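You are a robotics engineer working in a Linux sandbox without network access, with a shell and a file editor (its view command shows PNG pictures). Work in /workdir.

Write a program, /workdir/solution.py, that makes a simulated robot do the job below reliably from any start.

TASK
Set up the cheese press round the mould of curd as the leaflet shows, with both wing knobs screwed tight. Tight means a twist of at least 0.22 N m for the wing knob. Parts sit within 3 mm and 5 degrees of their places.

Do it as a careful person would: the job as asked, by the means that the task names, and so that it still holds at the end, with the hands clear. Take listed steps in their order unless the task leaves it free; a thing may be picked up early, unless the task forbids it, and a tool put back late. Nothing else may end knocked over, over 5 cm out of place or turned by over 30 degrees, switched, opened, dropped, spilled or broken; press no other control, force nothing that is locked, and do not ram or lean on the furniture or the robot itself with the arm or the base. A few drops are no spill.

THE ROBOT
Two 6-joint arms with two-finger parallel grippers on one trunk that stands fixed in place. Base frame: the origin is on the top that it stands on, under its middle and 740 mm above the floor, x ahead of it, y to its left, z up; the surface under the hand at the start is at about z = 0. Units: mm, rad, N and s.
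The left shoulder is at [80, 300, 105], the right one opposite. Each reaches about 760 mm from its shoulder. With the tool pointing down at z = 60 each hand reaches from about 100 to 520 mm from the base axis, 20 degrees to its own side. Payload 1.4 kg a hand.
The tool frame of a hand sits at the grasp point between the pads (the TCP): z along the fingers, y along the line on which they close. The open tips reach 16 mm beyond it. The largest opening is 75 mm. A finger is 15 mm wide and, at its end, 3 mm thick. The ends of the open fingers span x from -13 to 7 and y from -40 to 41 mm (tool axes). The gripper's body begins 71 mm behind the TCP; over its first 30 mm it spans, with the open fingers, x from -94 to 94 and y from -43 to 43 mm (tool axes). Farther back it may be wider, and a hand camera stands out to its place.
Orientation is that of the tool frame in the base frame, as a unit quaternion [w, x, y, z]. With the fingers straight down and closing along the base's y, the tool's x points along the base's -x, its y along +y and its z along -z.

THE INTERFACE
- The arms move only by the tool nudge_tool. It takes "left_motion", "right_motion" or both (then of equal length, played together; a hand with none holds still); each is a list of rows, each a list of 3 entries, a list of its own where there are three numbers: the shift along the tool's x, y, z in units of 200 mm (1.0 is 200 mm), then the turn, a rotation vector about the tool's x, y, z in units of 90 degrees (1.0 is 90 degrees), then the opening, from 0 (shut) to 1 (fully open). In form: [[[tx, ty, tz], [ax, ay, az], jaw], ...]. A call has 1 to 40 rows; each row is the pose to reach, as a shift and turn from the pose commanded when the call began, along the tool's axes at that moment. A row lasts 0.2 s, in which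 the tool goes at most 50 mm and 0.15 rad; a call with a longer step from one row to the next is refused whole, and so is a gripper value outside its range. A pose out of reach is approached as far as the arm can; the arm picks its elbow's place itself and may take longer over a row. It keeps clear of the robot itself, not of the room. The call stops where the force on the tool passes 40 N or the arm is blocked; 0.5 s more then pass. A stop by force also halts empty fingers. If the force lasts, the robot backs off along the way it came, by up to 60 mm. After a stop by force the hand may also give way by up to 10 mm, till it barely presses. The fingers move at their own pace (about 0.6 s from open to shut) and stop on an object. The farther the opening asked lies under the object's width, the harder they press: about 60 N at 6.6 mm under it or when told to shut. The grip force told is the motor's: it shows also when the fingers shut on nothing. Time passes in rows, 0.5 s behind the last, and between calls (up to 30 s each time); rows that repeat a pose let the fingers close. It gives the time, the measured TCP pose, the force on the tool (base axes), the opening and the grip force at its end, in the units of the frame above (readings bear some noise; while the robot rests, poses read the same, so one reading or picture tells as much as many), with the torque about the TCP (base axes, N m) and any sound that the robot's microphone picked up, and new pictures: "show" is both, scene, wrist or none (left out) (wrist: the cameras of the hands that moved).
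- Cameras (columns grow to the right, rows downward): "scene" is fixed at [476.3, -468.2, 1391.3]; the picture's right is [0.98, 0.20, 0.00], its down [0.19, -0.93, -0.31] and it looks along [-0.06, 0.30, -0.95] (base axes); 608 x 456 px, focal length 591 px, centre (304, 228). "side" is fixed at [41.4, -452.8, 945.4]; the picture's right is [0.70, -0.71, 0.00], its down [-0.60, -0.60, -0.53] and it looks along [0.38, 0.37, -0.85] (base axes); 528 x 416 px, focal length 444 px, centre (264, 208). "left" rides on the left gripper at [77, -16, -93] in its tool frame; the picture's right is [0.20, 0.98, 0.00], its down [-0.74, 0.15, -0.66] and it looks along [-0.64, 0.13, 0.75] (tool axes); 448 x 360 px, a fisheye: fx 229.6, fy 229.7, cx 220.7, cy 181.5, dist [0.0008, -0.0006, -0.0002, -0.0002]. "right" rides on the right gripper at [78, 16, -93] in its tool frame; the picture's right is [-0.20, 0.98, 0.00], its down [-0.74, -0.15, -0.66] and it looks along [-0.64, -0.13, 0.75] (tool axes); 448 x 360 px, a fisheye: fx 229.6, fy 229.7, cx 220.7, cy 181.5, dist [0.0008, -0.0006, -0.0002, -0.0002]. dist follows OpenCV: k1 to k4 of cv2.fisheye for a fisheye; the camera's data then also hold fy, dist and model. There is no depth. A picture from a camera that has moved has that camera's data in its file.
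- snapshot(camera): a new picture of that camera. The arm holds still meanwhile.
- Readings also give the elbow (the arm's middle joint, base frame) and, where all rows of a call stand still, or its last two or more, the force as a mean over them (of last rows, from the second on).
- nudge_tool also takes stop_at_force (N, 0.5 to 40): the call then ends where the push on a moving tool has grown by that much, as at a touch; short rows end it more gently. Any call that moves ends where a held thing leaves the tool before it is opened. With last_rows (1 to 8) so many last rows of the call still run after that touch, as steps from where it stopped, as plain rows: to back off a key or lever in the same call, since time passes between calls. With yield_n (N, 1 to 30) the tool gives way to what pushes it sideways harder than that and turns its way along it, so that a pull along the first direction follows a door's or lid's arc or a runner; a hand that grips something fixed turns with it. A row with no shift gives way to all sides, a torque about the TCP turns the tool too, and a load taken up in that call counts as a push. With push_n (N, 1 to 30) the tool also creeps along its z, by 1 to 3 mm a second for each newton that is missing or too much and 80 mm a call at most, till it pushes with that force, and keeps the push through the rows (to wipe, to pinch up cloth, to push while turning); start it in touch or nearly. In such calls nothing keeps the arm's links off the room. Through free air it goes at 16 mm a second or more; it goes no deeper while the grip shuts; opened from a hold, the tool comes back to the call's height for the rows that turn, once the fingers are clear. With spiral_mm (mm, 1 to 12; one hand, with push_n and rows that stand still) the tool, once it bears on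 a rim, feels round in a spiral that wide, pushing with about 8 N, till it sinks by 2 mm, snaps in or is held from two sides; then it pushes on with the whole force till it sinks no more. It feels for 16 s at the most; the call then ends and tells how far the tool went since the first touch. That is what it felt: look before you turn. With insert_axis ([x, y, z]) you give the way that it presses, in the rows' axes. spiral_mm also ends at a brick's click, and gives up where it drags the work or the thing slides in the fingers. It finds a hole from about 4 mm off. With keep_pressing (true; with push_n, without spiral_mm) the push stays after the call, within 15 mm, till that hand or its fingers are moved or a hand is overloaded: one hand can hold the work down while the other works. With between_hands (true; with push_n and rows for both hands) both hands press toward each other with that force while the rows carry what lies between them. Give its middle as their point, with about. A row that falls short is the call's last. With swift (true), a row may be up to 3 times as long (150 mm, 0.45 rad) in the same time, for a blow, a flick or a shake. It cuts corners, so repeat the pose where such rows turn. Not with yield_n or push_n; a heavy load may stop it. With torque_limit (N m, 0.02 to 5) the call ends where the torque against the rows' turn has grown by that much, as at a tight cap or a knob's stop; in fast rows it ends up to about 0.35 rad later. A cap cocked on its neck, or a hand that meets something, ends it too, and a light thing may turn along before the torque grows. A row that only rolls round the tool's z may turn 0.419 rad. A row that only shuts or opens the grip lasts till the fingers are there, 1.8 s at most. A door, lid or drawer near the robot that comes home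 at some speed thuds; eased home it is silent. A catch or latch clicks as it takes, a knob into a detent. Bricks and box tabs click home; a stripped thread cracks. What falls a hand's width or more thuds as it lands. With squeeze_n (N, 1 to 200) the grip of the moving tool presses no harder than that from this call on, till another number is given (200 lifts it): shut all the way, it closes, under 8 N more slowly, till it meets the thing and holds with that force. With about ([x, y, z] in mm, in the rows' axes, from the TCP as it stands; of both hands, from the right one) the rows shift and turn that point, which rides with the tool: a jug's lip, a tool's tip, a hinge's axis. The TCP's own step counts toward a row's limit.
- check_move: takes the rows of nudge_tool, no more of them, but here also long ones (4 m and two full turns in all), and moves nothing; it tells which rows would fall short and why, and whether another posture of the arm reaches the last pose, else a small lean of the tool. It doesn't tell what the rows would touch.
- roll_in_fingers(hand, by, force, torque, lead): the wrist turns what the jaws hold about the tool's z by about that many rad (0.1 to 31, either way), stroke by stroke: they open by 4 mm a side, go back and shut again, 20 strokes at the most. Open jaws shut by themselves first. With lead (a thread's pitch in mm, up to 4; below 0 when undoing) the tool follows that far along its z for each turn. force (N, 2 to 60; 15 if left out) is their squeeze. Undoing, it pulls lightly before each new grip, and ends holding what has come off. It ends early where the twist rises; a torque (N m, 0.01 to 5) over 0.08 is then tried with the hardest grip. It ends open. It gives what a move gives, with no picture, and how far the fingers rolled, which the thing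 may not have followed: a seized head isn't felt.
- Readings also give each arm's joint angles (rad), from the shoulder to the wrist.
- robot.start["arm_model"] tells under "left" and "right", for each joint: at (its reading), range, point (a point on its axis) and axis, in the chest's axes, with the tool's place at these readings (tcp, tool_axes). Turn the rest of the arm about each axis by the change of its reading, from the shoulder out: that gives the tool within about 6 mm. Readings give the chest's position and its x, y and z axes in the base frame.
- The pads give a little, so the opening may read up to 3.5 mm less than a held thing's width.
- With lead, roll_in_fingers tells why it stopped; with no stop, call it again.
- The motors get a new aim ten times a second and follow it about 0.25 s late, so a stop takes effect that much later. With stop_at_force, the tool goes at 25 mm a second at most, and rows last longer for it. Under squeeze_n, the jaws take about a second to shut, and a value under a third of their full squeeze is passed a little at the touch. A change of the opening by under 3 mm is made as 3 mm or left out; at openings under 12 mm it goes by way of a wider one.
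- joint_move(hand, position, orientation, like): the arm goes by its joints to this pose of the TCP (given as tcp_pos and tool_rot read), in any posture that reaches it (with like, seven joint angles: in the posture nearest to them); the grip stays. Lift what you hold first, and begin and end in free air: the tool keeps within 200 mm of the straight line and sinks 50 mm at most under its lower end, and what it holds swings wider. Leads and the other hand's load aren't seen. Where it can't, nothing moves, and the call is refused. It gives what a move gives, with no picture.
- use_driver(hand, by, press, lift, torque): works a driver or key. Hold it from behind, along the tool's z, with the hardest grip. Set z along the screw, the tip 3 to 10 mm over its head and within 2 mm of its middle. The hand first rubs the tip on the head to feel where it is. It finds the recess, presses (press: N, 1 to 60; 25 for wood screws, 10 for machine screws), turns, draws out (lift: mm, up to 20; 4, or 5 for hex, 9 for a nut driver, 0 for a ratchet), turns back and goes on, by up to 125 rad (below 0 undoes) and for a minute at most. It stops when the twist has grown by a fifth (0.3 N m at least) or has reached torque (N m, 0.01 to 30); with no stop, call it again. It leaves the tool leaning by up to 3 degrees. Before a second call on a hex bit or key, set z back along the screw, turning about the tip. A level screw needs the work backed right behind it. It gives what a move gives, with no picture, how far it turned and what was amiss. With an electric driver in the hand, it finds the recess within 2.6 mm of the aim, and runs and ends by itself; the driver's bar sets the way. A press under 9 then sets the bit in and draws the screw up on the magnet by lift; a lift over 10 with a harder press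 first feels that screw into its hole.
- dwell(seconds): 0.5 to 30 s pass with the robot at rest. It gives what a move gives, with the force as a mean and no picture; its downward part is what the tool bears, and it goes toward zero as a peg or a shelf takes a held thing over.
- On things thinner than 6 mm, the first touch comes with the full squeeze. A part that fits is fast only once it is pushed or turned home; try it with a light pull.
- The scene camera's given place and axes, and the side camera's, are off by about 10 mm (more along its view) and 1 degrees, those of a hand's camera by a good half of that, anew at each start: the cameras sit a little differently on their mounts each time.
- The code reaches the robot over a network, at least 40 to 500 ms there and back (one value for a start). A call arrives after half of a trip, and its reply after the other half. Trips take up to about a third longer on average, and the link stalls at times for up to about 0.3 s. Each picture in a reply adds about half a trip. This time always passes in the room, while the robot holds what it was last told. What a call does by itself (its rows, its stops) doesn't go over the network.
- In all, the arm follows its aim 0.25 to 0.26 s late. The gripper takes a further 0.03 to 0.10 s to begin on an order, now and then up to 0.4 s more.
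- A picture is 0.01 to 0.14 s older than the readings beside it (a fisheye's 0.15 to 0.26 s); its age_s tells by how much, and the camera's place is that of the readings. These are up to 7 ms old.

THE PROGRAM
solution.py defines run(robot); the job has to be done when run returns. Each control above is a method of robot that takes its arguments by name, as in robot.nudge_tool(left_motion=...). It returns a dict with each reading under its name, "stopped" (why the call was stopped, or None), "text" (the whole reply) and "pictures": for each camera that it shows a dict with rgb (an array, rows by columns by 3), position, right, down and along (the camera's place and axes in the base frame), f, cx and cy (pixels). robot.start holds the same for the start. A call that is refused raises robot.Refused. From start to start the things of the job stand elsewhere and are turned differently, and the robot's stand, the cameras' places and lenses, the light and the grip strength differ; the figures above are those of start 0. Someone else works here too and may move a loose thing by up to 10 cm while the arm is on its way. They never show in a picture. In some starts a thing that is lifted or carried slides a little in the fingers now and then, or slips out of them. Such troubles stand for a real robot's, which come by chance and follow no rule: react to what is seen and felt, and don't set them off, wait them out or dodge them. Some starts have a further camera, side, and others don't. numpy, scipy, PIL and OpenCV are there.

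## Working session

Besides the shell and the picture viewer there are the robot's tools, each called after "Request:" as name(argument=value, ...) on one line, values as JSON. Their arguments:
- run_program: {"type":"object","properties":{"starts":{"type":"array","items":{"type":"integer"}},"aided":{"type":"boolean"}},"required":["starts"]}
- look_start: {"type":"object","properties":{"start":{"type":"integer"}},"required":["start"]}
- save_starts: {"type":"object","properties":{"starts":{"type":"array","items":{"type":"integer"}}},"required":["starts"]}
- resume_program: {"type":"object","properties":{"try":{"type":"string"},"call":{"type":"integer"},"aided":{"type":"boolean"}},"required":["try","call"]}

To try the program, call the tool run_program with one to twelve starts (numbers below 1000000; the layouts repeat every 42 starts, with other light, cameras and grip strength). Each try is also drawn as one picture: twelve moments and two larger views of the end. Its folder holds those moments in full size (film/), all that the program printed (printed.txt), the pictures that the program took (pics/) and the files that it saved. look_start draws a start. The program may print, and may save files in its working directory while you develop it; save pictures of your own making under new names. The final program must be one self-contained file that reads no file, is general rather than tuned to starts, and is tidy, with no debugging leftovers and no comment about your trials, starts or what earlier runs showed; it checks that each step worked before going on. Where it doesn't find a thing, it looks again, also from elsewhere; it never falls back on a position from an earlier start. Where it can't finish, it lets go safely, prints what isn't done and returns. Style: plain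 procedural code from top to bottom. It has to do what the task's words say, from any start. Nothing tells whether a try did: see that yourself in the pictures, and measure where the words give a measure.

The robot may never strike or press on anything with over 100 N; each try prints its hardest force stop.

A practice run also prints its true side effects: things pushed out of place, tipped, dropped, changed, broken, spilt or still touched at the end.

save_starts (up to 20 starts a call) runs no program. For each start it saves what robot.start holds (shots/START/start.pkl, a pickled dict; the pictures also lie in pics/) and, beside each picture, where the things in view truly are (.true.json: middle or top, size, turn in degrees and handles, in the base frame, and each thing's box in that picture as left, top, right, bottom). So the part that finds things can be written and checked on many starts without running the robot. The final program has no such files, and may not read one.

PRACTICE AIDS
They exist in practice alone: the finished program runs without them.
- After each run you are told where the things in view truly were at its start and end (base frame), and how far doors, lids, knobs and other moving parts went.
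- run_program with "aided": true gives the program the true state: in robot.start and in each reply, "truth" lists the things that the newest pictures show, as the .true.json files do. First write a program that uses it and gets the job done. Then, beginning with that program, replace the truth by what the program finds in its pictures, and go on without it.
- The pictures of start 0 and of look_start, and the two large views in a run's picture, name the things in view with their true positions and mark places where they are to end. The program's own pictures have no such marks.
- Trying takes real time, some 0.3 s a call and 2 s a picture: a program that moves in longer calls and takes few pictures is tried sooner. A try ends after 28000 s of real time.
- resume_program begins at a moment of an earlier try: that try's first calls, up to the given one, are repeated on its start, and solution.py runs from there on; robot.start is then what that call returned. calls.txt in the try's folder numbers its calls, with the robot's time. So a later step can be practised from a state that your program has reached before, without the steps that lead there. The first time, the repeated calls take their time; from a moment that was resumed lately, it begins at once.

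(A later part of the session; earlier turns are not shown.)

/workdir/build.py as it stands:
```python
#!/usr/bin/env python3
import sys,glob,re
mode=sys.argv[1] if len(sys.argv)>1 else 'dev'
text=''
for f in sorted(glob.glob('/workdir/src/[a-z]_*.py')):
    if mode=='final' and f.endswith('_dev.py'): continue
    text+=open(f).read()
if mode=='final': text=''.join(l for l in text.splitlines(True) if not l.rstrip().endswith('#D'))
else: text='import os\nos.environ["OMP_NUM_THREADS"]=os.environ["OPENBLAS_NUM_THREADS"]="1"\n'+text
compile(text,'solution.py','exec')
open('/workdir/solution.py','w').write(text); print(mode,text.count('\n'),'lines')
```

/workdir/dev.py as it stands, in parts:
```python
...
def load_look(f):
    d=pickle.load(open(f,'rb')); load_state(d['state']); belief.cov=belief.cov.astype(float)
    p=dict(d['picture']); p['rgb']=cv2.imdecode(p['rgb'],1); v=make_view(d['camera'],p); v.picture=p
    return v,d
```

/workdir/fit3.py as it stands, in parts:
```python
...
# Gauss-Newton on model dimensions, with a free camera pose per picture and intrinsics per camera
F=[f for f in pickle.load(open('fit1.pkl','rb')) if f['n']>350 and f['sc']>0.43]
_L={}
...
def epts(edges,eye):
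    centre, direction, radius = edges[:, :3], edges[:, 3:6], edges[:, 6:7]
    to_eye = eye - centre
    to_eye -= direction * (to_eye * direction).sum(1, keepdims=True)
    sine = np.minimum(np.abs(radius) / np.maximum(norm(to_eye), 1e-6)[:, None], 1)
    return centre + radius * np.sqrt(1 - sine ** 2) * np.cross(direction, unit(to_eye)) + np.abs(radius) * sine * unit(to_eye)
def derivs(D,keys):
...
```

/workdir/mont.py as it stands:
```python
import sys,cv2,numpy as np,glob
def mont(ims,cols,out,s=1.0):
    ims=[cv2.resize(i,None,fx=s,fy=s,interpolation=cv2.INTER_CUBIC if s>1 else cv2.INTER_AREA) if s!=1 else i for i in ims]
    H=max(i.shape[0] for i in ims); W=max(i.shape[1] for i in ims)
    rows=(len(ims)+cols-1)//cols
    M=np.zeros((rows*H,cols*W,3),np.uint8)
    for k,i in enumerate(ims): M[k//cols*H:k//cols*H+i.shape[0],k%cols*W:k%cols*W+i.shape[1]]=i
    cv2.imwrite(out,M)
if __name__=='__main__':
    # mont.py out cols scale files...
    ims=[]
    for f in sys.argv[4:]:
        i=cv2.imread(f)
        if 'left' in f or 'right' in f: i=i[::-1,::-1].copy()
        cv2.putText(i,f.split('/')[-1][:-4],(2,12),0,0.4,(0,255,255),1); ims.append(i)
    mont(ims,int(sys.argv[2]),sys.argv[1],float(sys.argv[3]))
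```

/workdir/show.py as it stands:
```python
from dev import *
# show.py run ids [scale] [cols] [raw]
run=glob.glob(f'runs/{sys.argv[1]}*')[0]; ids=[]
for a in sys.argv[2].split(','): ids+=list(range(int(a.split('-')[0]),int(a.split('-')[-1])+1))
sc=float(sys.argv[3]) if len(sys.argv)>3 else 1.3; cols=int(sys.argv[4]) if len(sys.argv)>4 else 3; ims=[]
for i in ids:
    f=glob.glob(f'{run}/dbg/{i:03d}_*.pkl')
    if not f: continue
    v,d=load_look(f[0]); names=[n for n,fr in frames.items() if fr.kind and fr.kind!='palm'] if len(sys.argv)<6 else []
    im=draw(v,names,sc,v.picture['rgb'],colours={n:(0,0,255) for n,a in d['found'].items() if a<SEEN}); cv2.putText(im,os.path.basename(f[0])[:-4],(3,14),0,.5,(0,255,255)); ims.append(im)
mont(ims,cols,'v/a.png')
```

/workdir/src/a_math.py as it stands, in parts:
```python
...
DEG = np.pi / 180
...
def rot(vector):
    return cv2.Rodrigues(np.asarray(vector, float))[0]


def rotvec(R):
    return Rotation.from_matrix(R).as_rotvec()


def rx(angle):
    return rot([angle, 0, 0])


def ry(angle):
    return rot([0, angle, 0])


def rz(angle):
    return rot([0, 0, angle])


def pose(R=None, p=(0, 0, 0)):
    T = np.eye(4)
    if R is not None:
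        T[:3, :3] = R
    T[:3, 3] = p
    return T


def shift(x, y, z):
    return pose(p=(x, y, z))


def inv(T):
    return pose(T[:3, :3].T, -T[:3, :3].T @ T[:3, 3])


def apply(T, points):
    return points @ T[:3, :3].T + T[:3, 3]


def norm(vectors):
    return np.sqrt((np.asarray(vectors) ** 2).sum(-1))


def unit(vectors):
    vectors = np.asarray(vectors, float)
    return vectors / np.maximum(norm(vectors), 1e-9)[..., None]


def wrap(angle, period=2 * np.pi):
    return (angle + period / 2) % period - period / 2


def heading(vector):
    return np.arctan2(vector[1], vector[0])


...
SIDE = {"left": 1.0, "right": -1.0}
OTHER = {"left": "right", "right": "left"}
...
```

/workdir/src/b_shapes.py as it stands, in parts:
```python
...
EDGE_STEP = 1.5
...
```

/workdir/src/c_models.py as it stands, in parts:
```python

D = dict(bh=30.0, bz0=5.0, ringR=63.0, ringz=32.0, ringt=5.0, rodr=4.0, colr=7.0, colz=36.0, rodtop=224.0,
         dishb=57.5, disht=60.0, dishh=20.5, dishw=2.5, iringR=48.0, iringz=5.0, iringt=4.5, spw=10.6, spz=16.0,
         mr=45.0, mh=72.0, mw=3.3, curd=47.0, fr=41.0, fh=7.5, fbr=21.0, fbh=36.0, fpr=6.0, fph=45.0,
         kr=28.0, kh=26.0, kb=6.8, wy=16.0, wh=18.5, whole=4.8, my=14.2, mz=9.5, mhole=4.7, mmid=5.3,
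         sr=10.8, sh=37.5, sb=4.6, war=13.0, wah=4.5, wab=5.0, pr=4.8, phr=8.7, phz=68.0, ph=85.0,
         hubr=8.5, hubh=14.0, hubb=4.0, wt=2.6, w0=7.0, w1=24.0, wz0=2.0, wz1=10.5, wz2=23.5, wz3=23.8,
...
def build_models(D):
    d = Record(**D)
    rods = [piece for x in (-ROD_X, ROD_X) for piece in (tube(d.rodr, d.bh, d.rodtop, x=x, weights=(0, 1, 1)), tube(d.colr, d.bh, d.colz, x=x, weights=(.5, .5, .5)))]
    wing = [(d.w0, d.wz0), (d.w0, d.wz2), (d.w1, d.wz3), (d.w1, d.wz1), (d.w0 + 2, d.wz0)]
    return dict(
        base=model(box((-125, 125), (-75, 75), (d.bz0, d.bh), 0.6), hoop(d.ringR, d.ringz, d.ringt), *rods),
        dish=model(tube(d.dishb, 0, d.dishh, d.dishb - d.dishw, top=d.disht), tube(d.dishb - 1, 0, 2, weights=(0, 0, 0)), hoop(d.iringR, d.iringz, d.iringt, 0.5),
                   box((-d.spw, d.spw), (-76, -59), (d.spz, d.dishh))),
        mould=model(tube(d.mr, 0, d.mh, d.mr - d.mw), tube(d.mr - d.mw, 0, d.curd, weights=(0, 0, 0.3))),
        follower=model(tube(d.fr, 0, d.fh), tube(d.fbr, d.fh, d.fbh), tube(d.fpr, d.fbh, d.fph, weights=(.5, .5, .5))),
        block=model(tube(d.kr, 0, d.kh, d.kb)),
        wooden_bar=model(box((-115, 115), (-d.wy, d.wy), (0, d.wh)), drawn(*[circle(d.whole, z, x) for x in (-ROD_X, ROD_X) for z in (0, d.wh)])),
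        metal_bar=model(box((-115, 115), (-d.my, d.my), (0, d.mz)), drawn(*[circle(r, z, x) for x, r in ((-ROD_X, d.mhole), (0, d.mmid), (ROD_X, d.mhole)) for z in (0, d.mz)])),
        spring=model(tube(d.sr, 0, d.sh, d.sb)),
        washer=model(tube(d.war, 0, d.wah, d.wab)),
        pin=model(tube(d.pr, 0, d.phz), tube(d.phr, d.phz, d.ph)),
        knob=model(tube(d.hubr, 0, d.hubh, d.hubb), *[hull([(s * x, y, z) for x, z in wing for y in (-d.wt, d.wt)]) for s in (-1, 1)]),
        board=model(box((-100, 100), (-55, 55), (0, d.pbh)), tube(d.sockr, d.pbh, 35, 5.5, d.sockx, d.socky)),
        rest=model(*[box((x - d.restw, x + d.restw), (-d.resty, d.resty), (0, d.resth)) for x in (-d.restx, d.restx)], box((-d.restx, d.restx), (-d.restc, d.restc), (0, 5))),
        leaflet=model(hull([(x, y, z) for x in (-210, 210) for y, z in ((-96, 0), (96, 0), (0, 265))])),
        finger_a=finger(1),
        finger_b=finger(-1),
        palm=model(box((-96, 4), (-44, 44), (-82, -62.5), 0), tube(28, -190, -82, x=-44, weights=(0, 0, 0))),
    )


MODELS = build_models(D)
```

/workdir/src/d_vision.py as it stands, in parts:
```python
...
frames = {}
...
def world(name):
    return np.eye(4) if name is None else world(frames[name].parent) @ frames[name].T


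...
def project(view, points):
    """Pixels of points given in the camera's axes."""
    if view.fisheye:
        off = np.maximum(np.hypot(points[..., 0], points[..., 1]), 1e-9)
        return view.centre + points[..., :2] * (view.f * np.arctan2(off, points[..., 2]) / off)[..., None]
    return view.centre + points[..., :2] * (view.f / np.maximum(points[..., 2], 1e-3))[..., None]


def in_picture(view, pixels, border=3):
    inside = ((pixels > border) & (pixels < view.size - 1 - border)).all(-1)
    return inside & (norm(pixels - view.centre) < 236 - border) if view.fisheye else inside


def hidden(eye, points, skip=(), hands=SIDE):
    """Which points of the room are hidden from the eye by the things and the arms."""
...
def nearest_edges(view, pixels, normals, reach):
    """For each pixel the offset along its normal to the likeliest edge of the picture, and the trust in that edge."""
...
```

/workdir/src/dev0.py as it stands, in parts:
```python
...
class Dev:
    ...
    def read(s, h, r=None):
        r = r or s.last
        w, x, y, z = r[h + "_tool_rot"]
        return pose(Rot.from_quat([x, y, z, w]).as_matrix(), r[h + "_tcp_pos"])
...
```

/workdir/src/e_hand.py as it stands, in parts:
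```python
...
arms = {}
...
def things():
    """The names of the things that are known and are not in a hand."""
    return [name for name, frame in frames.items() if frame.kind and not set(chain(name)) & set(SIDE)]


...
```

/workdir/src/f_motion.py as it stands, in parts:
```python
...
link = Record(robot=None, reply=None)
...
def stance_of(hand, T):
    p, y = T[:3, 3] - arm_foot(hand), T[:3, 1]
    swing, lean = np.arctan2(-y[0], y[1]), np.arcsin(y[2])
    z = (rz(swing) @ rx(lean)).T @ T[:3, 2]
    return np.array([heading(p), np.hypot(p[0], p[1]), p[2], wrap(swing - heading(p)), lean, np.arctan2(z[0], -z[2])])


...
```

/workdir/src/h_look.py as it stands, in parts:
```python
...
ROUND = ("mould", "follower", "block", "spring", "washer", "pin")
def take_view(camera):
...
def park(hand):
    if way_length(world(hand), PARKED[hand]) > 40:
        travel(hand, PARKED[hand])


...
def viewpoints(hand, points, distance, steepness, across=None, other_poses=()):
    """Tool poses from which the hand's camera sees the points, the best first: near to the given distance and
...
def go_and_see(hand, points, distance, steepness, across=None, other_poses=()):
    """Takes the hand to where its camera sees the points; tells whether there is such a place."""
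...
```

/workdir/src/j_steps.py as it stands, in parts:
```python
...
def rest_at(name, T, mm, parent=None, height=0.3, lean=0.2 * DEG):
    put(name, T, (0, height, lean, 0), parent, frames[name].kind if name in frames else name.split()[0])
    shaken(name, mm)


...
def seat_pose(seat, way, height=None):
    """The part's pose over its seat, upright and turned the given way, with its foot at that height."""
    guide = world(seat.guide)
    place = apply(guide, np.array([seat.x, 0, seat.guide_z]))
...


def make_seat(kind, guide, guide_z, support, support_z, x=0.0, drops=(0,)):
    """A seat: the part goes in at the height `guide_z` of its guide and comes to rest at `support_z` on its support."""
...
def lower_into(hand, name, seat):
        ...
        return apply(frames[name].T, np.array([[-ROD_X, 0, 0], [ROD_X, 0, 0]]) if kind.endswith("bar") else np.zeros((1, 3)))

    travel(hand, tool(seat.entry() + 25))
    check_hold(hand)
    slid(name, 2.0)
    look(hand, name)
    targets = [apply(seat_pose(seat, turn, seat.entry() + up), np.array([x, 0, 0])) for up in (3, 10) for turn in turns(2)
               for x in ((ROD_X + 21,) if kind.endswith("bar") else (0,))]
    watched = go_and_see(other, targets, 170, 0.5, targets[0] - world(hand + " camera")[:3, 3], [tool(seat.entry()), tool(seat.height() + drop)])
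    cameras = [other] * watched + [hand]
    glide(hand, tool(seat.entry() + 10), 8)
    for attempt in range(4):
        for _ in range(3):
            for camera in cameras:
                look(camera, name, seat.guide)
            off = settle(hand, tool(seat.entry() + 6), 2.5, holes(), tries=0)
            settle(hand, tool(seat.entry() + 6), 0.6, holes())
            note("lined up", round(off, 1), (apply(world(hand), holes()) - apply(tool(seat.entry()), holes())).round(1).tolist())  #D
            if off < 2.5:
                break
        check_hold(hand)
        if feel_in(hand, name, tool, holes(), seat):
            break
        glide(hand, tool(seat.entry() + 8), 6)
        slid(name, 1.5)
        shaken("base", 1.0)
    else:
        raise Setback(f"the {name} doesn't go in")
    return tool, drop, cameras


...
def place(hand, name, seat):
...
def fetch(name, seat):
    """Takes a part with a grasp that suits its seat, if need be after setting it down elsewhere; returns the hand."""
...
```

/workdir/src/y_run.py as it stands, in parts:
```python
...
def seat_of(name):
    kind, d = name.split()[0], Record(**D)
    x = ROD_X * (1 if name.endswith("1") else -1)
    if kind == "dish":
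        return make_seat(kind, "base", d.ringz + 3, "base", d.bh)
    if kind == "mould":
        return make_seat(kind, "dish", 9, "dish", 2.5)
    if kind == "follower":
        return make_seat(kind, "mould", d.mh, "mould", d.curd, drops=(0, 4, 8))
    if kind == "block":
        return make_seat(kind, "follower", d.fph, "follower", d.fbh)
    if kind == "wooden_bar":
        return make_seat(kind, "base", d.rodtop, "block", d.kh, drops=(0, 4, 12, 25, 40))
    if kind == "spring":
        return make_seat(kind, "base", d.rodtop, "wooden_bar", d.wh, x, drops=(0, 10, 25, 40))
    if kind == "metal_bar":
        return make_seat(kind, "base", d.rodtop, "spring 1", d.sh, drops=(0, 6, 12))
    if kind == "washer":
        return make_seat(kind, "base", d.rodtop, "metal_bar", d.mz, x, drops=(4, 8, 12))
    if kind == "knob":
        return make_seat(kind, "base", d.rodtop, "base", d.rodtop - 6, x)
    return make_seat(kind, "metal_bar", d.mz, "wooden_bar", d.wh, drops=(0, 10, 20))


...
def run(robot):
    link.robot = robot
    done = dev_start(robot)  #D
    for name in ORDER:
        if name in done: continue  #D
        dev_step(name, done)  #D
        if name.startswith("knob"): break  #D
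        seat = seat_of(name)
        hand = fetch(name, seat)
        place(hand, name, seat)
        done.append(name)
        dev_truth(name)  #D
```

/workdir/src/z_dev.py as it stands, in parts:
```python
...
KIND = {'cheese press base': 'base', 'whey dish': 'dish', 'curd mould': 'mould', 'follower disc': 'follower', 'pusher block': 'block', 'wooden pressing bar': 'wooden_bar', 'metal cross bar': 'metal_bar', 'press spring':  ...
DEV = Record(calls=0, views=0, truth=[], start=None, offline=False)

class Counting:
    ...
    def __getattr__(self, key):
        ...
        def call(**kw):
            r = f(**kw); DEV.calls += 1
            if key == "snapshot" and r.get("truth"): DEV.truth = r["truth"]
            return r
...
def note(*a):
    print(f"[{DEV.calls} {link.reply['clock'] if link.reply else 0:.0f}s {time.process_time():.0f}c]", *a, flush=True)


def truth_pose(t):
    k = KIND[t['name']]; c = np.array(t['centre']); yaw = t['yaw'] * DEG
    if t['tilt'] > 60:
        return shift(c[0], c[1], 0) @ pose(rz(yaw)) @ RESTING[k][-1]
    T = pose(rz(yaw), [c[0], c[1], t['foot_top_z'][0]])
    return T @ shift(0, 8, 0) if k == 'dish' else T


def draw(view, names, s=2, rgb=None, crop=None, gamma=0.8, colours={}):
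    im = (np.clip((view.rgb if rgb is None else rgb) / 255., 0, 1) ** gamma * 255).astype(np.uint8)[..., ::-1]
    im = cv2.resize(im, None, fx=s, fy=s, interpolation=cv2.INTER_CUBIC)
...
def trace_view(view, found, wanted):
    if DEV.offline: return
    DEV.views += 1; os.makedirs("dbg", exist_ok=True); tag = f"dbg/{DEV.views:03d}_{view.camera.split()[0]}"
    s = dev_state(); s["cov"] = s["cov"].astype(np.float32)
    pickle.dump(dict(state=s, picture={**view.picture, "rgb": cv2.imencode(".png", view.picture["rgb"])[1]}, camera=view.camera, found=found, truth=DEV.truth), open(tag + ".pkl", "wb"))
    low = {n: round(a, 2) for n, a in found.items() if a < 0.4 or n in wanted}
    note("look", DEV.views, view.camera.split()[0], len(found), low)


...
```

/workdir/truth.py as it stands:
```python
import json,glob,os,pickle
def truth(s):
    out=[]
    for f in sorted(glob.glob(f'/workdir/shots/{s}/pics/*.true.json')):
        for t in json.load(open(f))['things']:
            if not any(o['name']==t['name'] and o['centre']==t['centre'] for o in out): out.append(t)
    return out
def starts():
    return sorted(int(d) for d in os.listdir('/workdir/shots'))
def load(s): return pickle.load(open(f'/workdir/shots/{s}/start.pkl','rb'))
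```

```bash
cd /workdir && cat > fit5.py <<'E'
from dev import *
from fit3 import epts,derivs
# GN fit of part dims from saved looks: per picture a free camera and thing poses with priors from the truth
def gather(pats,step=1):
    F=[]
    for f in sum([sorted(glob.glob(f'runs/{p}*/dbg/*_[lr]*.pkl')) for p in pats],[])[::step]:
        v,d=load_look(f); names=[n for n,a in d['found'].items() if a>0.3]; pri={}
        for n in names:
            k=frames[n].kind; T=world(n); c=apply(T,MODELS[k].middle)
            ts=[t for t in d['truth'] if KIND[t['name']]==k and norm(np.array(t['centre'])-c)<12]
            if ts and ts[0]['tilt']==0 and n in things() and T[2,2]>0.99:
                P=truth_pose(ts[0]); dy=wrap(heading(P[:3,0])-heading(T[:3,0]),np.pi); R=rz(heading(T[:3,0])+(0 if k in ROUND else dy))
                pri[n]=(pose(R,P[:3,3]),np.array([.35,.35,.05 if P[2,3]==0 else .35,.002,.002,1e-4 if k in ROUND else .006]))
            else: pri[n]=(T,np.array([3,3,3,.05,.05,.05]))
        if len(names)>1: F.append(dict(f=f,C=world(v.camera),T={n:world(n) for n in names},pri=pri,run=f.split('/')[1],cam=v.camera))
    return F
def fit(F,keys,reaches,prior=3.0):
    nk=len(keys); N=nk+3; D0=dict(D); I=np.zeros(3)
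    for reach in reaches:
        M,dv=derivs(D,keys); MODELS.update(M); H=np.zeros((N,N)); g=np.zeros(N); back=[]; tot=[]
        for f in F:
            v,d=load_look(f['f']); v.f*=1+I[0]*.01; v.centre=v.centre+I[1:]; C=f['C']; h=v.camera.split()[0]
            frames[h].T=C@inv(frames[v.camera].T)
            for n in things()+[n for n in f['T'] if n not in things()]:
                if n in f['T']: frames[n].T=inv(world(frames[n].parent))@f['T'][n]
            m=N+6+6*len(f['T']); Hp=np.zeros((m,m)); gp=np.zeros(m); Hp[N:N+6,N:N+6]+=np.diag([.01]*3+[100]*3)
            for i,(n,T) in enumerate(f['T'].items()):
                o=N+6+6*i; P0,sg=f['pri'][n]; e=inv(T)@P0; Hp[o:o+6,o:o+6]+=np.diag(1/sg**2); gp[o:o+6]+=np.r_[e[:3,3],rotvec(e[:3,:3])]/sg**2
                kind=frames[n].kind; A=inv(C)@T; eye=inv(A)[:3,3]; E=M[kind].edges
                st=max(1,int(round(1.5/(EDGE_STEP*v.f/max(norm(M[kind].middle-eye),40))))); idx=np.arange(0,len(E),st)
                P=epts(E[idx],eye); keep=in_picture(v,project(v,apply(A,P)))
                if keep.sum()<6: continue
                keep[keep]=~hidden(C[:3,3],apply(T,P[keep])); idx=idx[keep]; P=P[keep]
                if len(idx)<6: continue
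                loc=apply(A,P); px=project(v,loc); sl=np.stack([(project(v,loc+0.01*a)-px)/0.01 for a in np.eye(3)],-1)
                tg=np.einsum('nij,nj->ni',sl,E[idx,3:6]@A[:3,:3].T); nr=unit(tg)[:,::-1]*[1,-1]; ns=np.einsum('ni,nij->nj',nr,sl)
                off,fo=nearest_edges(v,px,nr,reach); w=E[idx,7]*fo/(1+(off/reach)**2)**2; w/=0.6**2*(1+w.sum()/100)
                J=np.zeros((len(idx),m)); J[:,N:N+3]=-ns; J[:,N+3:N+6]=-np.cross(loc,ns); no=ns@A[:3,:3]; J[:,o:o+3]=no; J[:,o+3:o+6]=np.cross(P,no)
                for j,E2,e in dv[kind]: J[:,j]=((epts(E2[idx],eye)-P)*no).sum(1)/e
                J[:,nk]=((px-v.centre)*nr).sum(1)*.01; J[:,nk+1:nk+3]=nr
                Hp+=(J.T*w)@J; gp+=(J.T*w)@off; tot.append((kind,np.average(fo*np.exp(-.5*(off/.9)**2),weights=E[idx,7])))
            Hi=np.linalg.inv(Hp[N:,N:]); H+=Hp[:N,:N]-Hp[:N,N:]@Hi@Hp[N:,:N]; g+=gp[:N]-Hp[:N,N:]@Hi@gp[N:]; back.append((Hi,Hp[N:,:N],gp[N:]))
        H[:nk,:nk]+=np.eye(nk)/prior**2; g[:nk]-=np.array([D[k]-D0[k] for k in keys])/prior**2; H[nk:,nk:]+=np.eye(3); g[nk:]-=I
        Cv=np.linalg.inv(H); x=Cv@g
        for k,d in zip(keys,x): D[k]+=d
        I+=x[nk:]
        for f,(Hi,B,gp) in zip(F,back):
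            d=(Hi@(gp-B@x)).reshape(-1,6); f['C']=f['C']@pose(rot(d[0,3:]),d[0,:3])
            for n,e in zip(f['T'],d[1:]): f['T'][n]=f['T'][n]@pose(rot(e[3:]),e[:3])
    MODELS.update(build_models(D))
    print(' '.join(f"{k}={D0[k]:.1f}>{D[k]:.2f}({np.sqrt(Cv[j,j]):.2f})" for j,k in enumerate(keys) if Cv[j,j]<4))
    print({k:round(np.mean([t[1] for t in tot if t[0]==k]),2) for k in sorted({t[0] for t in tot})},I)
def view_fit(f,names,sc=3,r=None):
    v,d=load_look(f['f']); frames[v.camera.split()[0]].T=f['C']@inv(frames[v.camera].T)
    for n in things()+[n for n in f['T'] if n not in things()]:
        if n in f['T']: frames[n].T=inv(world(frames[n].parent))@f['T'][n]
    return v
if __name__=='__main__':
    F=gather(sys.argv[1].split(','),int(sys.argv[2])); print(len(F))
    keys=sys.argv[3].split(',') if len(sys.argv)>3 else [k for k in D if k not in('bh',)]
    fit(F,keys,[2,2,1.5,1.5,1,1,.8,.8]); pickle.dump((F,D),open('fit5.pkl','wb'))
E
sed -i "s/^F=\[f for f in pickle/if __name__=='__main__': F=[f for f in pickle/" fit3.py
sed -i 's/curd=47.0/curd=45.0/; s/iringz=5.0/iringz=6.0/; s/tube(d.dishb - 1, 0, 2, weights/tube(d.dishb - 1, 0, 4, weights/' src/c_models.py; time OMP_NUM_THREADS=1 python3 fit5.py 013,014 1
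```

```text
82
no deriv fh
no deriv fbh
no deriv fh
bz0=5.0>6.63(0.08) ringR=63.0>63.87(0.02) ringz=32.0>34.15(0.05) ringt=5.0>4.44(0.02) rodr=4.0>3.73(0.01) colr=7.0>6.96(0.06) colz=36.0>36.32(0.13) rodtop=224.0>222.91(0.20) dishb=57.5>57.96(0.04) disht=60.0>60.08(0.02) dishh=20.5>20.33(0.05) dishw=2.5>3.25(0.02) iringR=48.0>48.38(0.03) iringz=6.0>6.51(0.06) iringt=4.5>5.75(0.04) spw=10.6>10.53(0.05) spz=16.0>16.74(0.10) mr=45.0>45.42(0.03) mh=72.0>72.06(0.06) mw=3.3>3.72(0.03) curd=45.0>44.91(0.14) fr=41.0>41.79(0.04) fh=7.5>7.64(0.07) fbr=21.0>21.32(0.03) fbh=36.0>36.02(0.07) fpr=6.0>5.83(0.08) fph=45.0>45.18(0.12) kr=28.0>27.96(0.04) kh=26.0>25.32(0.05) kb=6.8>7.59(0.09) wy=16.0>15.83(0.08) wh=18.5>18.09(0.27) whole=4.8>4.54(0.24) my=14.2>14.34(0.03) mz=9.5>9.59(0.08) mhole=4.7>4.46(0.07) mmid=5.3>6.31(0.38) sr=10.8>10.32(0.03) sh=37.5>37.84(0.07) sb=4.6>4.27(0.06) war=13.0>13.45(0.04) wah=4.5>4.49(0.07) wab=5.0>4.69(0.07) pr=4.8>5.15(0.02) phr=8.7>8.56(0.02) phz=68.0>69.02(0.08) ph=85.0>85.17(0.08) hubr=8.5>8.61(0.14) hubh=14.0>13.58(0.27) hubb=4.0>8.52(0.16) wt=2.6>3.39(0.13) w0=7.0>6.59(0.22) w1=24.0>23.33(0.26) wz0=2.0>0.51(0.37) wz1=10.5>10.24(0.37) wz2=23.5>23.22(0.41) wz3=23.8>22.72(0.37) pbh=10.0>9.62(0.04) sockr=11.5>11.82(0.03) sockx=75.0>75.21(0.04) socky=29.0>28.56(0.07) restx=52.0>54.05(0.21) resty=48.0>54.15(0.34) restw=4.5>6.69(0.14) resth=14.0>12.94(0.11) restc=7.6>7.95(0.09)
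{'base': np.float64(0.59), 'block': np.float64(0.61), 'board': np.float64(0.59), 'dish': np.float64(0.62), 'follower': np.float64(0.63), 'knob': np.float64(0.56), 'metal_bar': np.float64(0.8), 'mould': np.float64(0.7), 'pin': np.float64(0.68), 'rest': np.float64(0.75), 'spring': np.float64(0.79), 'washer': np.float64(0.62), 'wooden_bar': np.float64(0.7)} [0.38 1.51 1.29]
real	0m51.746s
user	0m50.452s
sys	0m1.261s
```

```bash
cd /workdir && cat > setd.py <<'E'
import re,sys
def setd(new):
    p='/workdir/src/c_models.py'; s=open(p).read(); a=s.index('D = dict('); b=s.index('ROD_X =')
    blk=s[a:b]
    for k,v in new.items():
        blk,n=re.subn(rf'\b{k}=[-0-9.]+',f'{k}={round(float(v),1)}',blk); assert n==1,k
    open(p,'w').write(s[:a]+blk+s[b:])
if __name__=='__main__': setd({a.split('=')[0]:float(a.split('=')[1]) for a in sys.argv[1:]})
E
python3 setd.py bz0=6.5 ringR=63.9 ringz=34.1 ringt=4.4 rodr=3.8 colz=36.3 rodtop=223.5 dishb=58 dishh=20.4 dishw=3.2 iringR=48.4 iringz=6.5 iringt=5.7 spz=16.7 mr=45.4 mw=3.7 fr=41.7 fbr=21.3 kh=25.6 kb=7.5 wh=18.2 sr=10.4 sh=37.8 war=13.4 pr=5.1 phz=69 pbh=9.7 sockr=11.8 socky=28.6 restx=54 resty=54 restw=6.5 resth=13.5 restc=8 hubb=4
cat > t5.py <<'E'
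from fit5 import *
F=gather(['013','014'])
for key in sorted({(f['run'],f['cam']) for f in F}):
    G=[f for f in F if (f['run'],f['cam'])==key]
    if len(G)>4:
        p=load_look(G[0]['f'])[1]['picture']; print(key,len(G),{k:p[k] for k in p if k not in('rgb','position','right','down','along')}); fit(G,[],[2,1.5,1,1,.8,.8])
E
OMP_NUM_THREADS=1 python3 t5.py | grep -v '^$' | sed 's/np.float64//g' | cut -c1-400
```

```text
('013_start28', 'left camera') 8 {'f': 229.6, 'cx': 220.7, 'cy': 181.5, 'fy': 229.7, 'dist': array([ 0., -0., -0., -0.]), 'model': 'fisheye', 'age_s': 0.205}
{'base': (0.52), 'block': (0.5), 'board': (0.62), 'dish': (0.65), 'follower': (0.69), 'metal_bar': (0.87), 'pin': (0.63), 'spring': (0.76), 'washer': (0.59)} [ 0.11 -2.43  0.17]
('014_start28', 'left camera') 18 {'f': 229.6, 'cx': 220.7, 'cy': 181.5, 'fy': 229.7, 'dist': array([ 0., -0., -0., -0.]), 'model': 'fisheye', 'age_s': 0.222}
{'base': (0.62), 'block': (0.51), 'board': (0.63), 'dish': (0.64), 'follower': (0.67), 'knob': (0.59), 'metal_bar': (0.9), 'mould': (0.67), 'pin': (0.67), 'spring': (0.82), 'washer': (0.62)} [-0.1   0.97  1.27]
('014_start5', 'left camera') 18 {'f': 229.6, 'cx': 220.7, 'cy': 181.5, 'fy': 229.7, 'dist': array([ 0., -0., -0., -0.]), 'model': 'fisheye', 'age_s': 0.215}
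{'base': (0.56), 'block': (0.59), 'board': (0.53), 'dish': (0.56), 'follower': (0.57), 'metal_bar': (0.72), 'mould': (0.67), 'pin': (0.65), 'rest': (0.73), 'spring': (0.78), 'washer': (0.66), 'wooden_bar': (0.61)} [0.5  0.87 1.31]
('014_start5', 'right camera') 14 {'f': 229.6, 'cx': 220.7, 'cy': 181.5, 'fy': 229.7, 'dist': array([ 0., -0., -0., -0.]), 'model': 'fisheye', 'age_s': 0.193}
{'base': (0.63), 'block': (0.68), 'board': (0.61), 'dish': (0.7), 'follower': (0.62), 'metal_bar': (0.76), 'mould': (0.72), 'pin': (0.59), 'spring': (0.68), 'washer': (0.55)} [0.49 0.58 0.12]
('014_start6', 'left camera') 16 {'f': 229.6, 'cx': 220.7, 'cy': 181.5, 'fy': 229.7, 'dist': array([ 0., -0., -0., -0.]), 'model': 'fisheye', 'age_s': 0.169}
{'base': (0.65), 'block': (0.61), 'board': (0.59), 'dish': (0.6), 'knob': (0.55), 'mould': (0.72), 'pin': (0.74), 'spring': (0.86), 'washer': (0.74), 'wooden_bar': (0.76)} [ 0.28  1.81 -0.77]
```

```bash
cd /workdir && cat > t6.py <<'E'
from dev import *
for f,name in(('runs/014_start28/dbg/013_left.pkl','mould'),('runs/014_start5/dbg/030_right.pkl','block')):
    v,d=load_look(f); hand=v.camera.split()[0]; other=OTHER[hand]; seat=seat_of(name)
    targets=[apply(seat_pose(seat,np.eye(4),seat.entry()+up),np.zeros(3)) for up in(3,10)]
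    import types
    _rb=room_beside
    def room_beside(h,qs,op):
        r=_rb(h,qs,op); print(len(qs),np.sort(r)[::-1][:150:10]); return r
    V=viewpoints(other,targets,170,0.5,targets[0]-world(hand+' camera')[:3,3],[world(hand)]); print(len(V)); room_beside=_rb
    for T in V[:3]: print(stance_of(other,T),norm((T@frames[other+' camera'].T)[:3,3]-targets[0]))
E
OMP_NUM_THREADS=1 python3 t6.py
```

```text
0
0
```

```bash
cd /workdir && sed -i 's/^from dev import \*/from dev import *\nimport dev/; s/    V=viewpoints/    dev.room_beside=room_beside; V=viewpoints/' t6.py && OMP_NUM_THREADS=1 python3 t6.py
```

```text
150 [-12.35 -24.88 -32.54 -37.45 -43.34 -47.09 -52.23 -56.13 -60.03 -62.35 -65.37 -67.98 -70.03 -74.41 -79.85]
0
150 [ -22.56  -59.91  -67.1   -73.36  -77.32  -85.41  -90.25  -94.77  -98.69 -103.66 -109.34 -112.74 -117.54 -123.94 -135.37]
0
```

```bash
cd /workdir && python3 - <<'E'
def rep(p,a,b):
    s=open(p).read(); assert a in s,(p,a); open(p,'w').write(s.replace(a,b))
rep('src/z_dev.py','''    print(f"[{DEV.calls} {link.reply['clock'] if link.reply else 0:.0f}s {time.process_time():.0f}c]", *a, flush=True)''',
'''    if DEV.offline: return
    with open("log.txt", "a") as f: print(f"[{DEV.calls} {link.reply.get('clock', 0):.0f}s]", *a, file=f)''')
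rep('src/j_steps.py','''    watched = go_and_see(other, targets''','''    watched = False and go_and_see(other, targets''')
rep('src/y_run.py','''make_seat(kind, "dish", 9, "dish", 2.5)''','''make_seat(kind, "dish", 10, "dish", 4)''')
rep('src/y_run.py','''        seat = seat_of(name)
        hand = fetch(name, seat)
        place(hand, name, seat)
''','''        seat = seat_of(name)
        try:
            hand = fetch(name, seat)
            place(hand, name, seat)
        except Setback as why:
            print(name, why); note("SETBACK", why); return
''')
E
cat > rp.py <<'E'
def rep(p,a,b):
    p='/workdir/src/'+p if '/' not in p else p
    s=open(p).read(); assert s.count(a)==1,(p,s.count(a),a); open(p,'w').write(s.replace(a,b))
def cut(p,a,b,new):
    p='/workdir/src/'+p if '/' not in p else p
    s=open(p).read(); i=s.index(a); j=s.index(b,i) if b else len(s); open(p,'w').write(s[:i]+new+s[j:])
E
./build.py dev
```

```text
dev 1625 lines
```

Request:
run_program(starts=[28,12], aided=true)

```text
start 28: the program ran to its end; ended at 222 s after 137 calls; force stops 0; side effects: none; picture: runs/015_start28/film.png
truly, at the start (base frame, mm): cheese press base middle [483.0, 197.0, 112.0], turned 2.0 degrees; whey dish middle [271.0, 333.0, 11.0], turned -91.0 degrees; curd mould middle [336.0, -65.0, 36.0], turned -52.0 degrees; follower disc middle [479.0, -79.0, 23.0], turned -169.0 degrees; pusher block middle [484.0, -184.0, 13.0], turned -165.0 degrees; wooden pressing bar middle [194.0, 137.0, 17.0], turned -104.0 degrees; gauge pin middle [514.0, 351.0, 53.0], turned -76.0 degrees; press spring middle [322.0, 473.0, 19.0], turned -151.0 degrees; press spring middle [454.0, 394.0, 29.0], turned 23.0 degrees; metal cross bar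 middle [313.0, 142.0, 19.0], turned -88.0 degrees; nylon washer middle [422.0, 483.0, 23.0], turned -76.0 degrees; nylon washer middle [435.0, 434.0, 23.0], turned -76.0 degrees; wing knob middle [281.0, -299.0, 10.0], turned 125.0 degrees; wing knob middle [104.0, -146.0, 10.0], turned 27.0 degrees; peg board middle [468.0, 417.0, 18.0], turned -76.0 degrees; bar rest middle [280.0, 141.0, 7.0], turned -88.0 degrees
truly, at the end (base frame, mm): cheese press base middle [483.0, 197.0, 112.0], turned 2.0 degrees; whey dish middle [481.0, 205.0, 41.0], turned -177.0 degrees; curd mould middle [482.0, 197.0, 70.0], turned -31.0 degrees; follower disc middle [483.0, 198.0, 102.0], turned -178.0 degrees; pusher block middle [484.0, 197.0, 128.0], turned -178.0 degrees; wooden pressing bar middle [190.0, 140.0, 10.0], turned -104.0 degrees; gauge pin middle [514.0, 351.0, 53.0], turned -76.0 degrees; press spring middle [322.0, 473.0, 19.0], turned -151.0 degrees; press spring middle [454.0, 394.0, 29.0], turned 23.0 degrees; metal cross bar middle [313.0, 142.0, 19.0], turned -88.0 degrees; nylon washer middle [422.0, 483.0, 23.0], turned -76.0 degrees; nylon washer middle [435.0, 434.0, 23.0], turned -76.0 degrees; wing knob middle [281.0, -299.0, 10.0], turned 125.0 degrees; wing knob middle [104.0, -146.0, 10.0], turned 27.0 degrees; bar rest middle [280.0, 141.0, 7.0], turned -88.0 degrees; peg board middle [468.0, 417.0, 18.0], turned -76.0 degrees
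wooden_bar the fingers didn't close on the wooden_bar

start 12: the program ran to its end; ended at 52 s after 35 calls; force stops 0; side effects: none; picture: runs/015_start12/film.png
truly, at the start (base frame, mm): cheese press base middle [486.0, 205.0, 112.0], turned -2.0 degrees; whey dish middle [220.0, 426.0, 11.0], turned 129.0 degrees; curd mould middle [230.0, -63.0, 36.0], turned 139.0 degrees; follower disc middle [427.0, -197.0, 23.0], turned -91.0 degrees; pusher block middle [318.0, -194.0, 13.0], turned -5.0 degrees; wooden pressing bar middle [204.0, 165.0, 24.0], turned -69.0 degrees; gauge pin middle [504.0, 356.0, 53.0], turned -86.0 degrees; press spring middle [289.0, 576.0, 19.0], turned -178.0 degrees; press spring middle [341.0, 405.0, 19.0], turned 13.0 degrees; metal cross bar middle [296.0, 150.0, 19.0], turned -77.0 degrees; nylon washer middle [439.0, 502.0, 23.0], turned -86.0 degrees; nylon washer middle [442.0, 453.0, 23.0], turned -86.0 degrees; wing knob middle [240.0, -226.0, 10.0], turned -21.0 degrees; wing knob middle [498.0, 54.0, 10.0], turned -100.0 degrees; peg board middle [471.0, 429.0, 18.0], turned -86.0 degrees; bar rest middle [264.0, 142.0, 7.0], turned -77.0 degrees
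truly, at the end (base frame, mm): cheese press base middle [486.0, 205.0, 112.0], turned -2.0 degrees; whey dish middle [484.0, 195.0, 41.0], turned -8.0 degrees; curd mould middle [244.0, -5.0, 36.0], turned 139.0 degrees; follower disc middle [427.0, -197.0, 23.0], turned -91.0 degrees; pusher block middle [318.0, -194.0, 13.0], turned -5.0 degrees; wooden pressing bar middle [204.0, 165.0, 24.0], turned -69.0 degrees; gauge pin middle [504.0, 356.0, 53.0], turned -86.0 degrees; press spring middle [289.0, 576.0, 19.0], turned -178.0 degrees; press spring middle [341.0, 405.0, 19.0], turned 13.0 degrees; metal cross bar middle [296.0, 150.0, 19.0], turned -77.0 degrees; nylon washer middle [439.0, 502.0, 23.0], turned -86.0 degrees; nylon washer middle [442.0, 453.0, 23.0], turned -86.0 degrees; wing knob middle [240.0, -226.0, 10.0], turned -21.0 degrees; wing knob middle [498.0, 54.0, 10.0], turned -100.0 degrees; bar rest middle [264.0, 142.0, 7.0], turned -77.0 degrees; leaflet middle [658.0, -219.0, 133.0], turned -94.0 degrees
mould the mould isn't where it was
```

```bash
cd /workdir && python3 -c "
import truth
for s in truth.starts():
    T=truth.truth(s)
    for t in T:
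        if 'wooden' in t['name'] and t['tilt']>0:
            r=[x for x in T if 'rest' in x['name']]
            print(s,{k:v for k,v in t.items() if k not in('name','box')},r and (r[0]['centre'],r[0]['yaw'],r[0]['size']))
" | cut -c1-330; cat runs/015_start28/log.txt | tail -32; python3 show.py 015_start28 26,27 2 2
```

```text
5 {'centre': [139.0, 2.0, 16.0], 'size': [230.0, 32.0, 19.0], 'yaw': 90.0, 'tilt': 29, 'foot_top_z': [0.0, 32.0]} []
22 {'centre': [175.0, -109.0, 16.0], 'size': [230.0, 32.0, 19.0], 'yaw': 133.0, 'tilt': 28, 'foot_top_z': [0.0, 32.0]} []
28 {'centre': [194.0, 137.0, 17.0], 'size': [230.0, 32.0, 19.0], 'yaw': -104.0, 'tilt': 33, 'foot_top_z': [0.0, 33.0]} ([280.0, 141.0, 7.0], -88.0, [122.0, 110.0, 14.0])
32 {'centre': [153.0, 194.0, 16.0], 'size': [230.0, 32.0, 19.0], 'yaw': -97.0, 'tilt': 28, 'foot_top_z': [0.0, 32.0]} ([234.0, 166.0, 7.0], -85.0, [122.0, 110.0, 14.0])
35 {'centre': [169.0, 140.0, 17.0], 'size': [230.0, 32.0, 19.0], 'yaw': 80.0, 'tilt': 33, 'foot_top_z': [0.0, 34.0]} []
40 {'centre': [182.0, -236.0, 19.0], 'size': [230.0, 32.0, 19.0], 'yaw': 72.0, 'tilt': 5, 'foot_top_z': [0.0, 37.0]} ([251.0, -131.0, 7.0], -109.0, [122.0, 110.0, 14.0])
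[94 151s] look 22 left 7 {'follower': 0.72}
[94 151s] placed follower [ 0.01 -0.17 79.54] seat z 79.1
[94 151s]   truth base [483.0, 197.0, 112.0] [0.0, 224.0] 2.0 0
[94 151s]   truth follower [482.0, 198.0, 102.0] [79.0, 124.0] -178.0 0
[94 151s]   mine [482.67 197.75  79.16] base [482.31 198.12  -0.38] 1.9
[94 151s] ===== block checkpoint 94
[94 151s] plan block left cost 1.79 tilt 48 [-8.79  0.   19.39] None
[96 158s] look 23 left 1 {'block': 0.62}
[98 160s] look 24 left 1 {'block': 0.65}
[104 170s] closed block 55.0 [-0.72 -0.44 -0.17]
[105 172s] lifted block 55.0 bias [-0.04  0.64 -0.75  0.39 -0.08  0.02]
[106 172s] look 25 left 1 {'block': 0.7}
[106 172s] place block cost 0.56 drop 0.0
[108 178s] look 26 left 6 {'block': 0.79}
[110 181s] look 27 left 6 {'follower': 0.59, 'block': 0.73}
[113 186s] lined up 3.4 [[0.5, 0.4, 3.0]]
[114 186s] look 28 left 6 {'follower': 0.7, 'block': 0.76}
[117 190s] lined up 1.6 [[0.1, 0.1, 5.1]]
[121 197s] sunk [[-0.0, 0.2, -8.4]] [2.3, 0.9, 1.3]
[122 198s] lowered [0.07 0.82 0.62] [-0.2, 0.3, -1.4]
[123 199s] seated [ 1.56 -0.28 -0.12] [-0.7, 0.5, 4.1]
[127 204s] look 29 left 7 {'follower': 0.37, 'block': 0.76}
[127 204s] placed block [  0.92  -0.16 116.31] seat z 115.3
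[127 204s]   truth base [483.0, 197.0, 112.0] [0.0, 224.0] 2.0 0
[127 204s]   truth block [484.0, 197.0, 128.0] [115.0, 141.0] -178.0 0
[127 204s]   mine [484.17 198.5  115.74] base [482.8  198.95  -0.57] 1.9
[127 204s] ===== wooden_bar checkpoint 127
[127 204s] plan wooden_bar left cost 2.11 tilt 35 [-19.97   0.    19.26] None
[129 209s] look 30 left 5 {'wooden_bar': 0.38}
[131 212s] look 31 left 4 {'wooden_bar': 0.31}
[135 219s] closed wooden_bar 36.0 [ 0.01 -2.08 -0.94]
[137 222s] SETBACK the fingers didn't close on the wooden_bar
```

View /workdir/v/a.png

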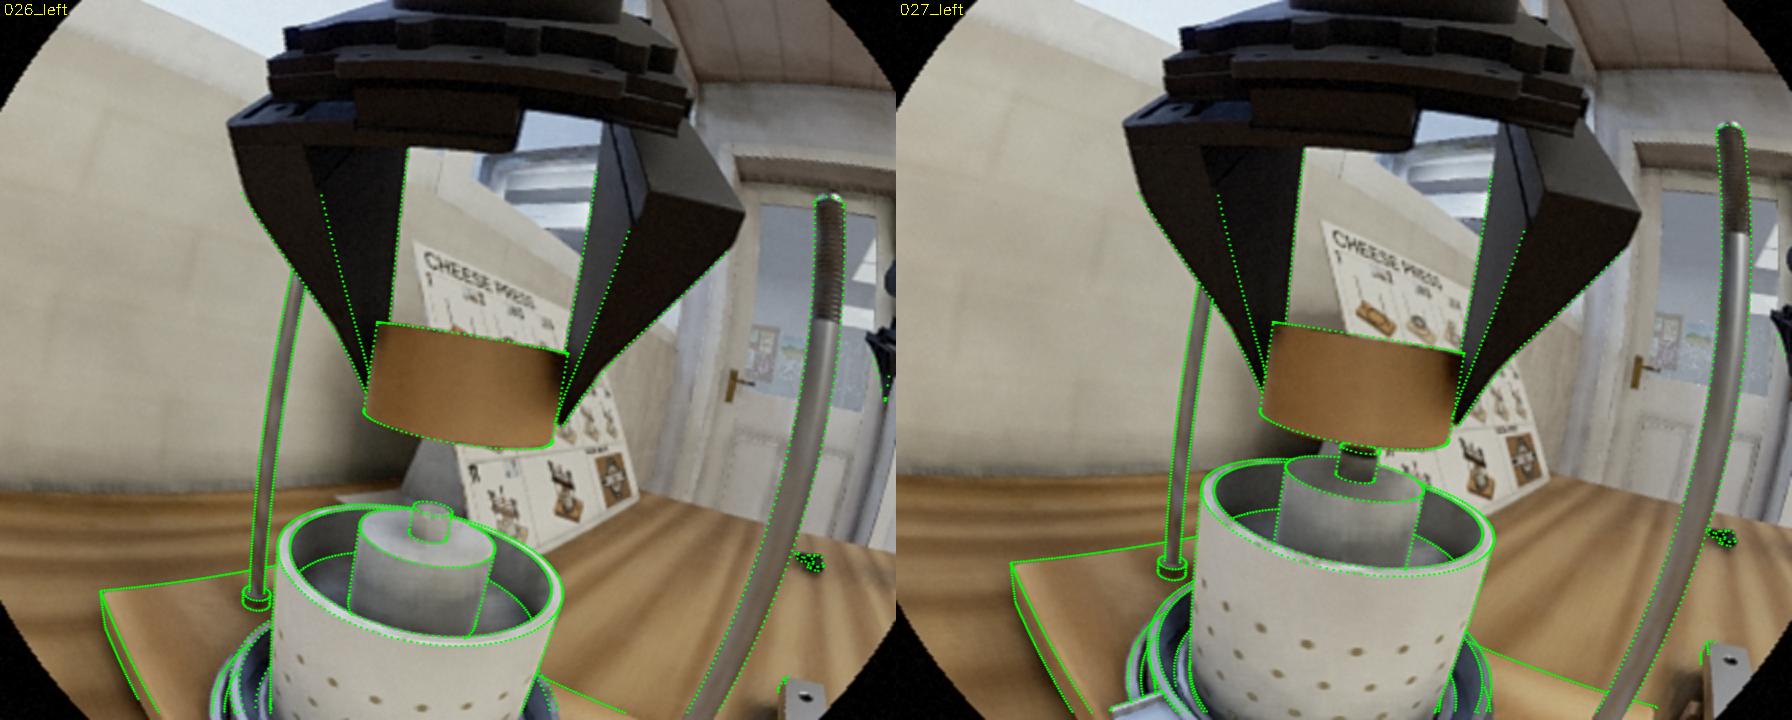

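```bash
cd /workdir && python3 - <<'E'
from rp import *
cut('y_run.py','        seat = seat_of(name)\n        try:','        done.append','''        for attempt in range(4):
            try:
                seat = seat_of(name)
                hand = fetch(name, seat)
                place(hand, name, seat)
                break
            except Setback as why:
                print(name, why); note("SETBACK", why)
                if any(arm.held for arm in arms.values()): return
                dev_find(name)
        else:
            return
''')
s=open('src/z_dev.py').read()
s+='''

def dev_find(name):
    for h in SIDE: park(h)
    take_view("scene")
    k = frames[name].kind
    ts = [t for t in DEV.truth if KIND[t["name"]] == k and not any(frames[o].kind == k and o != name and norm(apply(world(o), MODELS[k].middle) - t["centre"]) < 10 for o in things())]
    if ts:
        rest_at(name, truth_pose(ts[0]), 3); note("refound", name, ts[0]["centre"], ts[0]["tilt"])
'''
open('src/z_dev.py','w').write(s)
E
./build.py dev; echo /workdir/runs/015_start28 > resume.txt
```

```text
dev 1640 lines
```

Request:
resume_program(try="015_start28", call=127, aided=true)

```text
start 28: the program ran to its end; ended at 301 s after 31 calls; force stops 0; side effects: none; picture: runs/016_start28/film.png
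truly, at the start (base frame, mm): cheese press base middle [483.0, 197.0, 112.0], turned 2.0 degrees; whey dish middle [271.0, 333.0, 11.0], turned -91.0 degrees; curd mould middle [336.0, -65.0, 36.0], turned -52.0 degrees; follower disc middle [479.0, -79.0, 23.0], turned -169.0 degrees; pusher block middle [484.0, -184.0, 13.0], turned -165.0 degrees; wooden pressing bar middle [194.0, 137.0, 17.0], turned -104.0 degrees; gauge pin middle [514.0, 351.0, 53.0], turned -76.0 degrees; press spring middle [322.0, 473.0, 19.0], turned -151.0 degrees; press spring middle [454.0, 394.0, 29.0], turned 23.0 degrees; metal cross bar middle [313.0, 142.0, 19.0], turned -88.0 degrees; nylon washer middle [422.0, 483.0, 23.0], turned -76.0 degrees; nylon washer middle [435.0, 434.0, 23.0], turned -76.0 degrees; wing knob middle [281.0, -299.0, 10.0], turned 125.0 degrees; wing knob middle [104.0, -146.0, 10.0], turned 27.0 degrees; peg board middle [468.0, 417.0, 18.0], turned -76.0 degrees; bar rest middle [280.0, 141.0, 7.0], turned -88.0 degrees
truly, at the end (base frame, mm): cheese press base middle [483.0, 197.0, 112.0], turned 2.0 degrees; whey dish middle [481.0, 205.0, 41.0], turned -177.0 degrees; curd mould middle [482.0, 197.0, 70.0], turned -31.0 degrees; follower disc middle [483.0, 198.0, 102.0], turned -178.0 degrees; pusher block middle [484.0, 197.0, 128.0], turned -178.0 degrees; wooden pressing bar middle [193.0, 137.0, 16.0], turned -104.0 degrees; gauge pin middle [514.0, 351.0, 53.0], turned -76.0 degrees; press spring middle [322.0, 473.0, 19.0], turned -151.0 degrees; press spring middle [454.0, 394.0, 29.0], turned 23.0 degrees; metal cross bar middle [313.0, 142.0, 19.0], turned -88.0 degrees; nylon washer middle [422.0, 483.0, 23.0], turned -76.0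 degrees; nylon washer middle [435.0, 434.0, 23.0], turned -76.0 degrees; wing knob middle [281.0, -299.0, 10.0], turned 125.0 degrees; wing knob middle [104.0, -146.0, 10.0], turned 27.0 degrees; peg board middle [468.0, 417.0, 18.0], turned -76.0 degrees
resumed /workdir/runs/015_start28/ck/127.pkl 0.018802630946414347
wooden_bar the wooden_bar isn't where it was
wooden_bar the wooden_bar isn't where it was
wooden_bar the wooden_bar isn't where it was
wooden_bar the wooden_bar isn't where it was
```

```bash
cd /workdir && python3 - <<'E'
from rp import *
rep('z_dev.py','''    T = pose(rz(yaw), [c[0], c[1], t['foot_top_z'][0]])
''','''    T = pose(rz(yaw), [c[0], c[1], t['foot_top_z'][0]])
    if k == 'wooden_bar' and t['tilt'] > 2:
        to = rz(-yaw) @ (np.array([260, 130 if c[1] > -50 else -130, 0]) - c)
        if t['tilt'] > 15: return pose(rz(yaw) @ rx(np.sign((rz(-yaw) @ [1, 0, 0])[1]) * t['tilt'] * DEG), c) @ shift(0, 0, -9.1)
        return pose(rz(yaw) @ ry(-np.sign(to[0]) * t['tilt'] * DEG), c) @ shift(0, 0, -9.1)
''')
rep('z_dev.py','''    ts = [t for t in DEV.truth if''','''    ts = [t for t in DEV.truth + DEV.older if''')
rep('z_dev.py','''DEV = Record(calls=0,''','''DEV = Record(older=[], calls=0,''')
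rep('z_dev.py','''DEV.truth = r["truth"]''','''DEV.older = (DEV.truth + DEV.older)[:60]; DEV.truth = r["truth"]''')
E
./build.py dev
```

```text
dev 1644 lines
```

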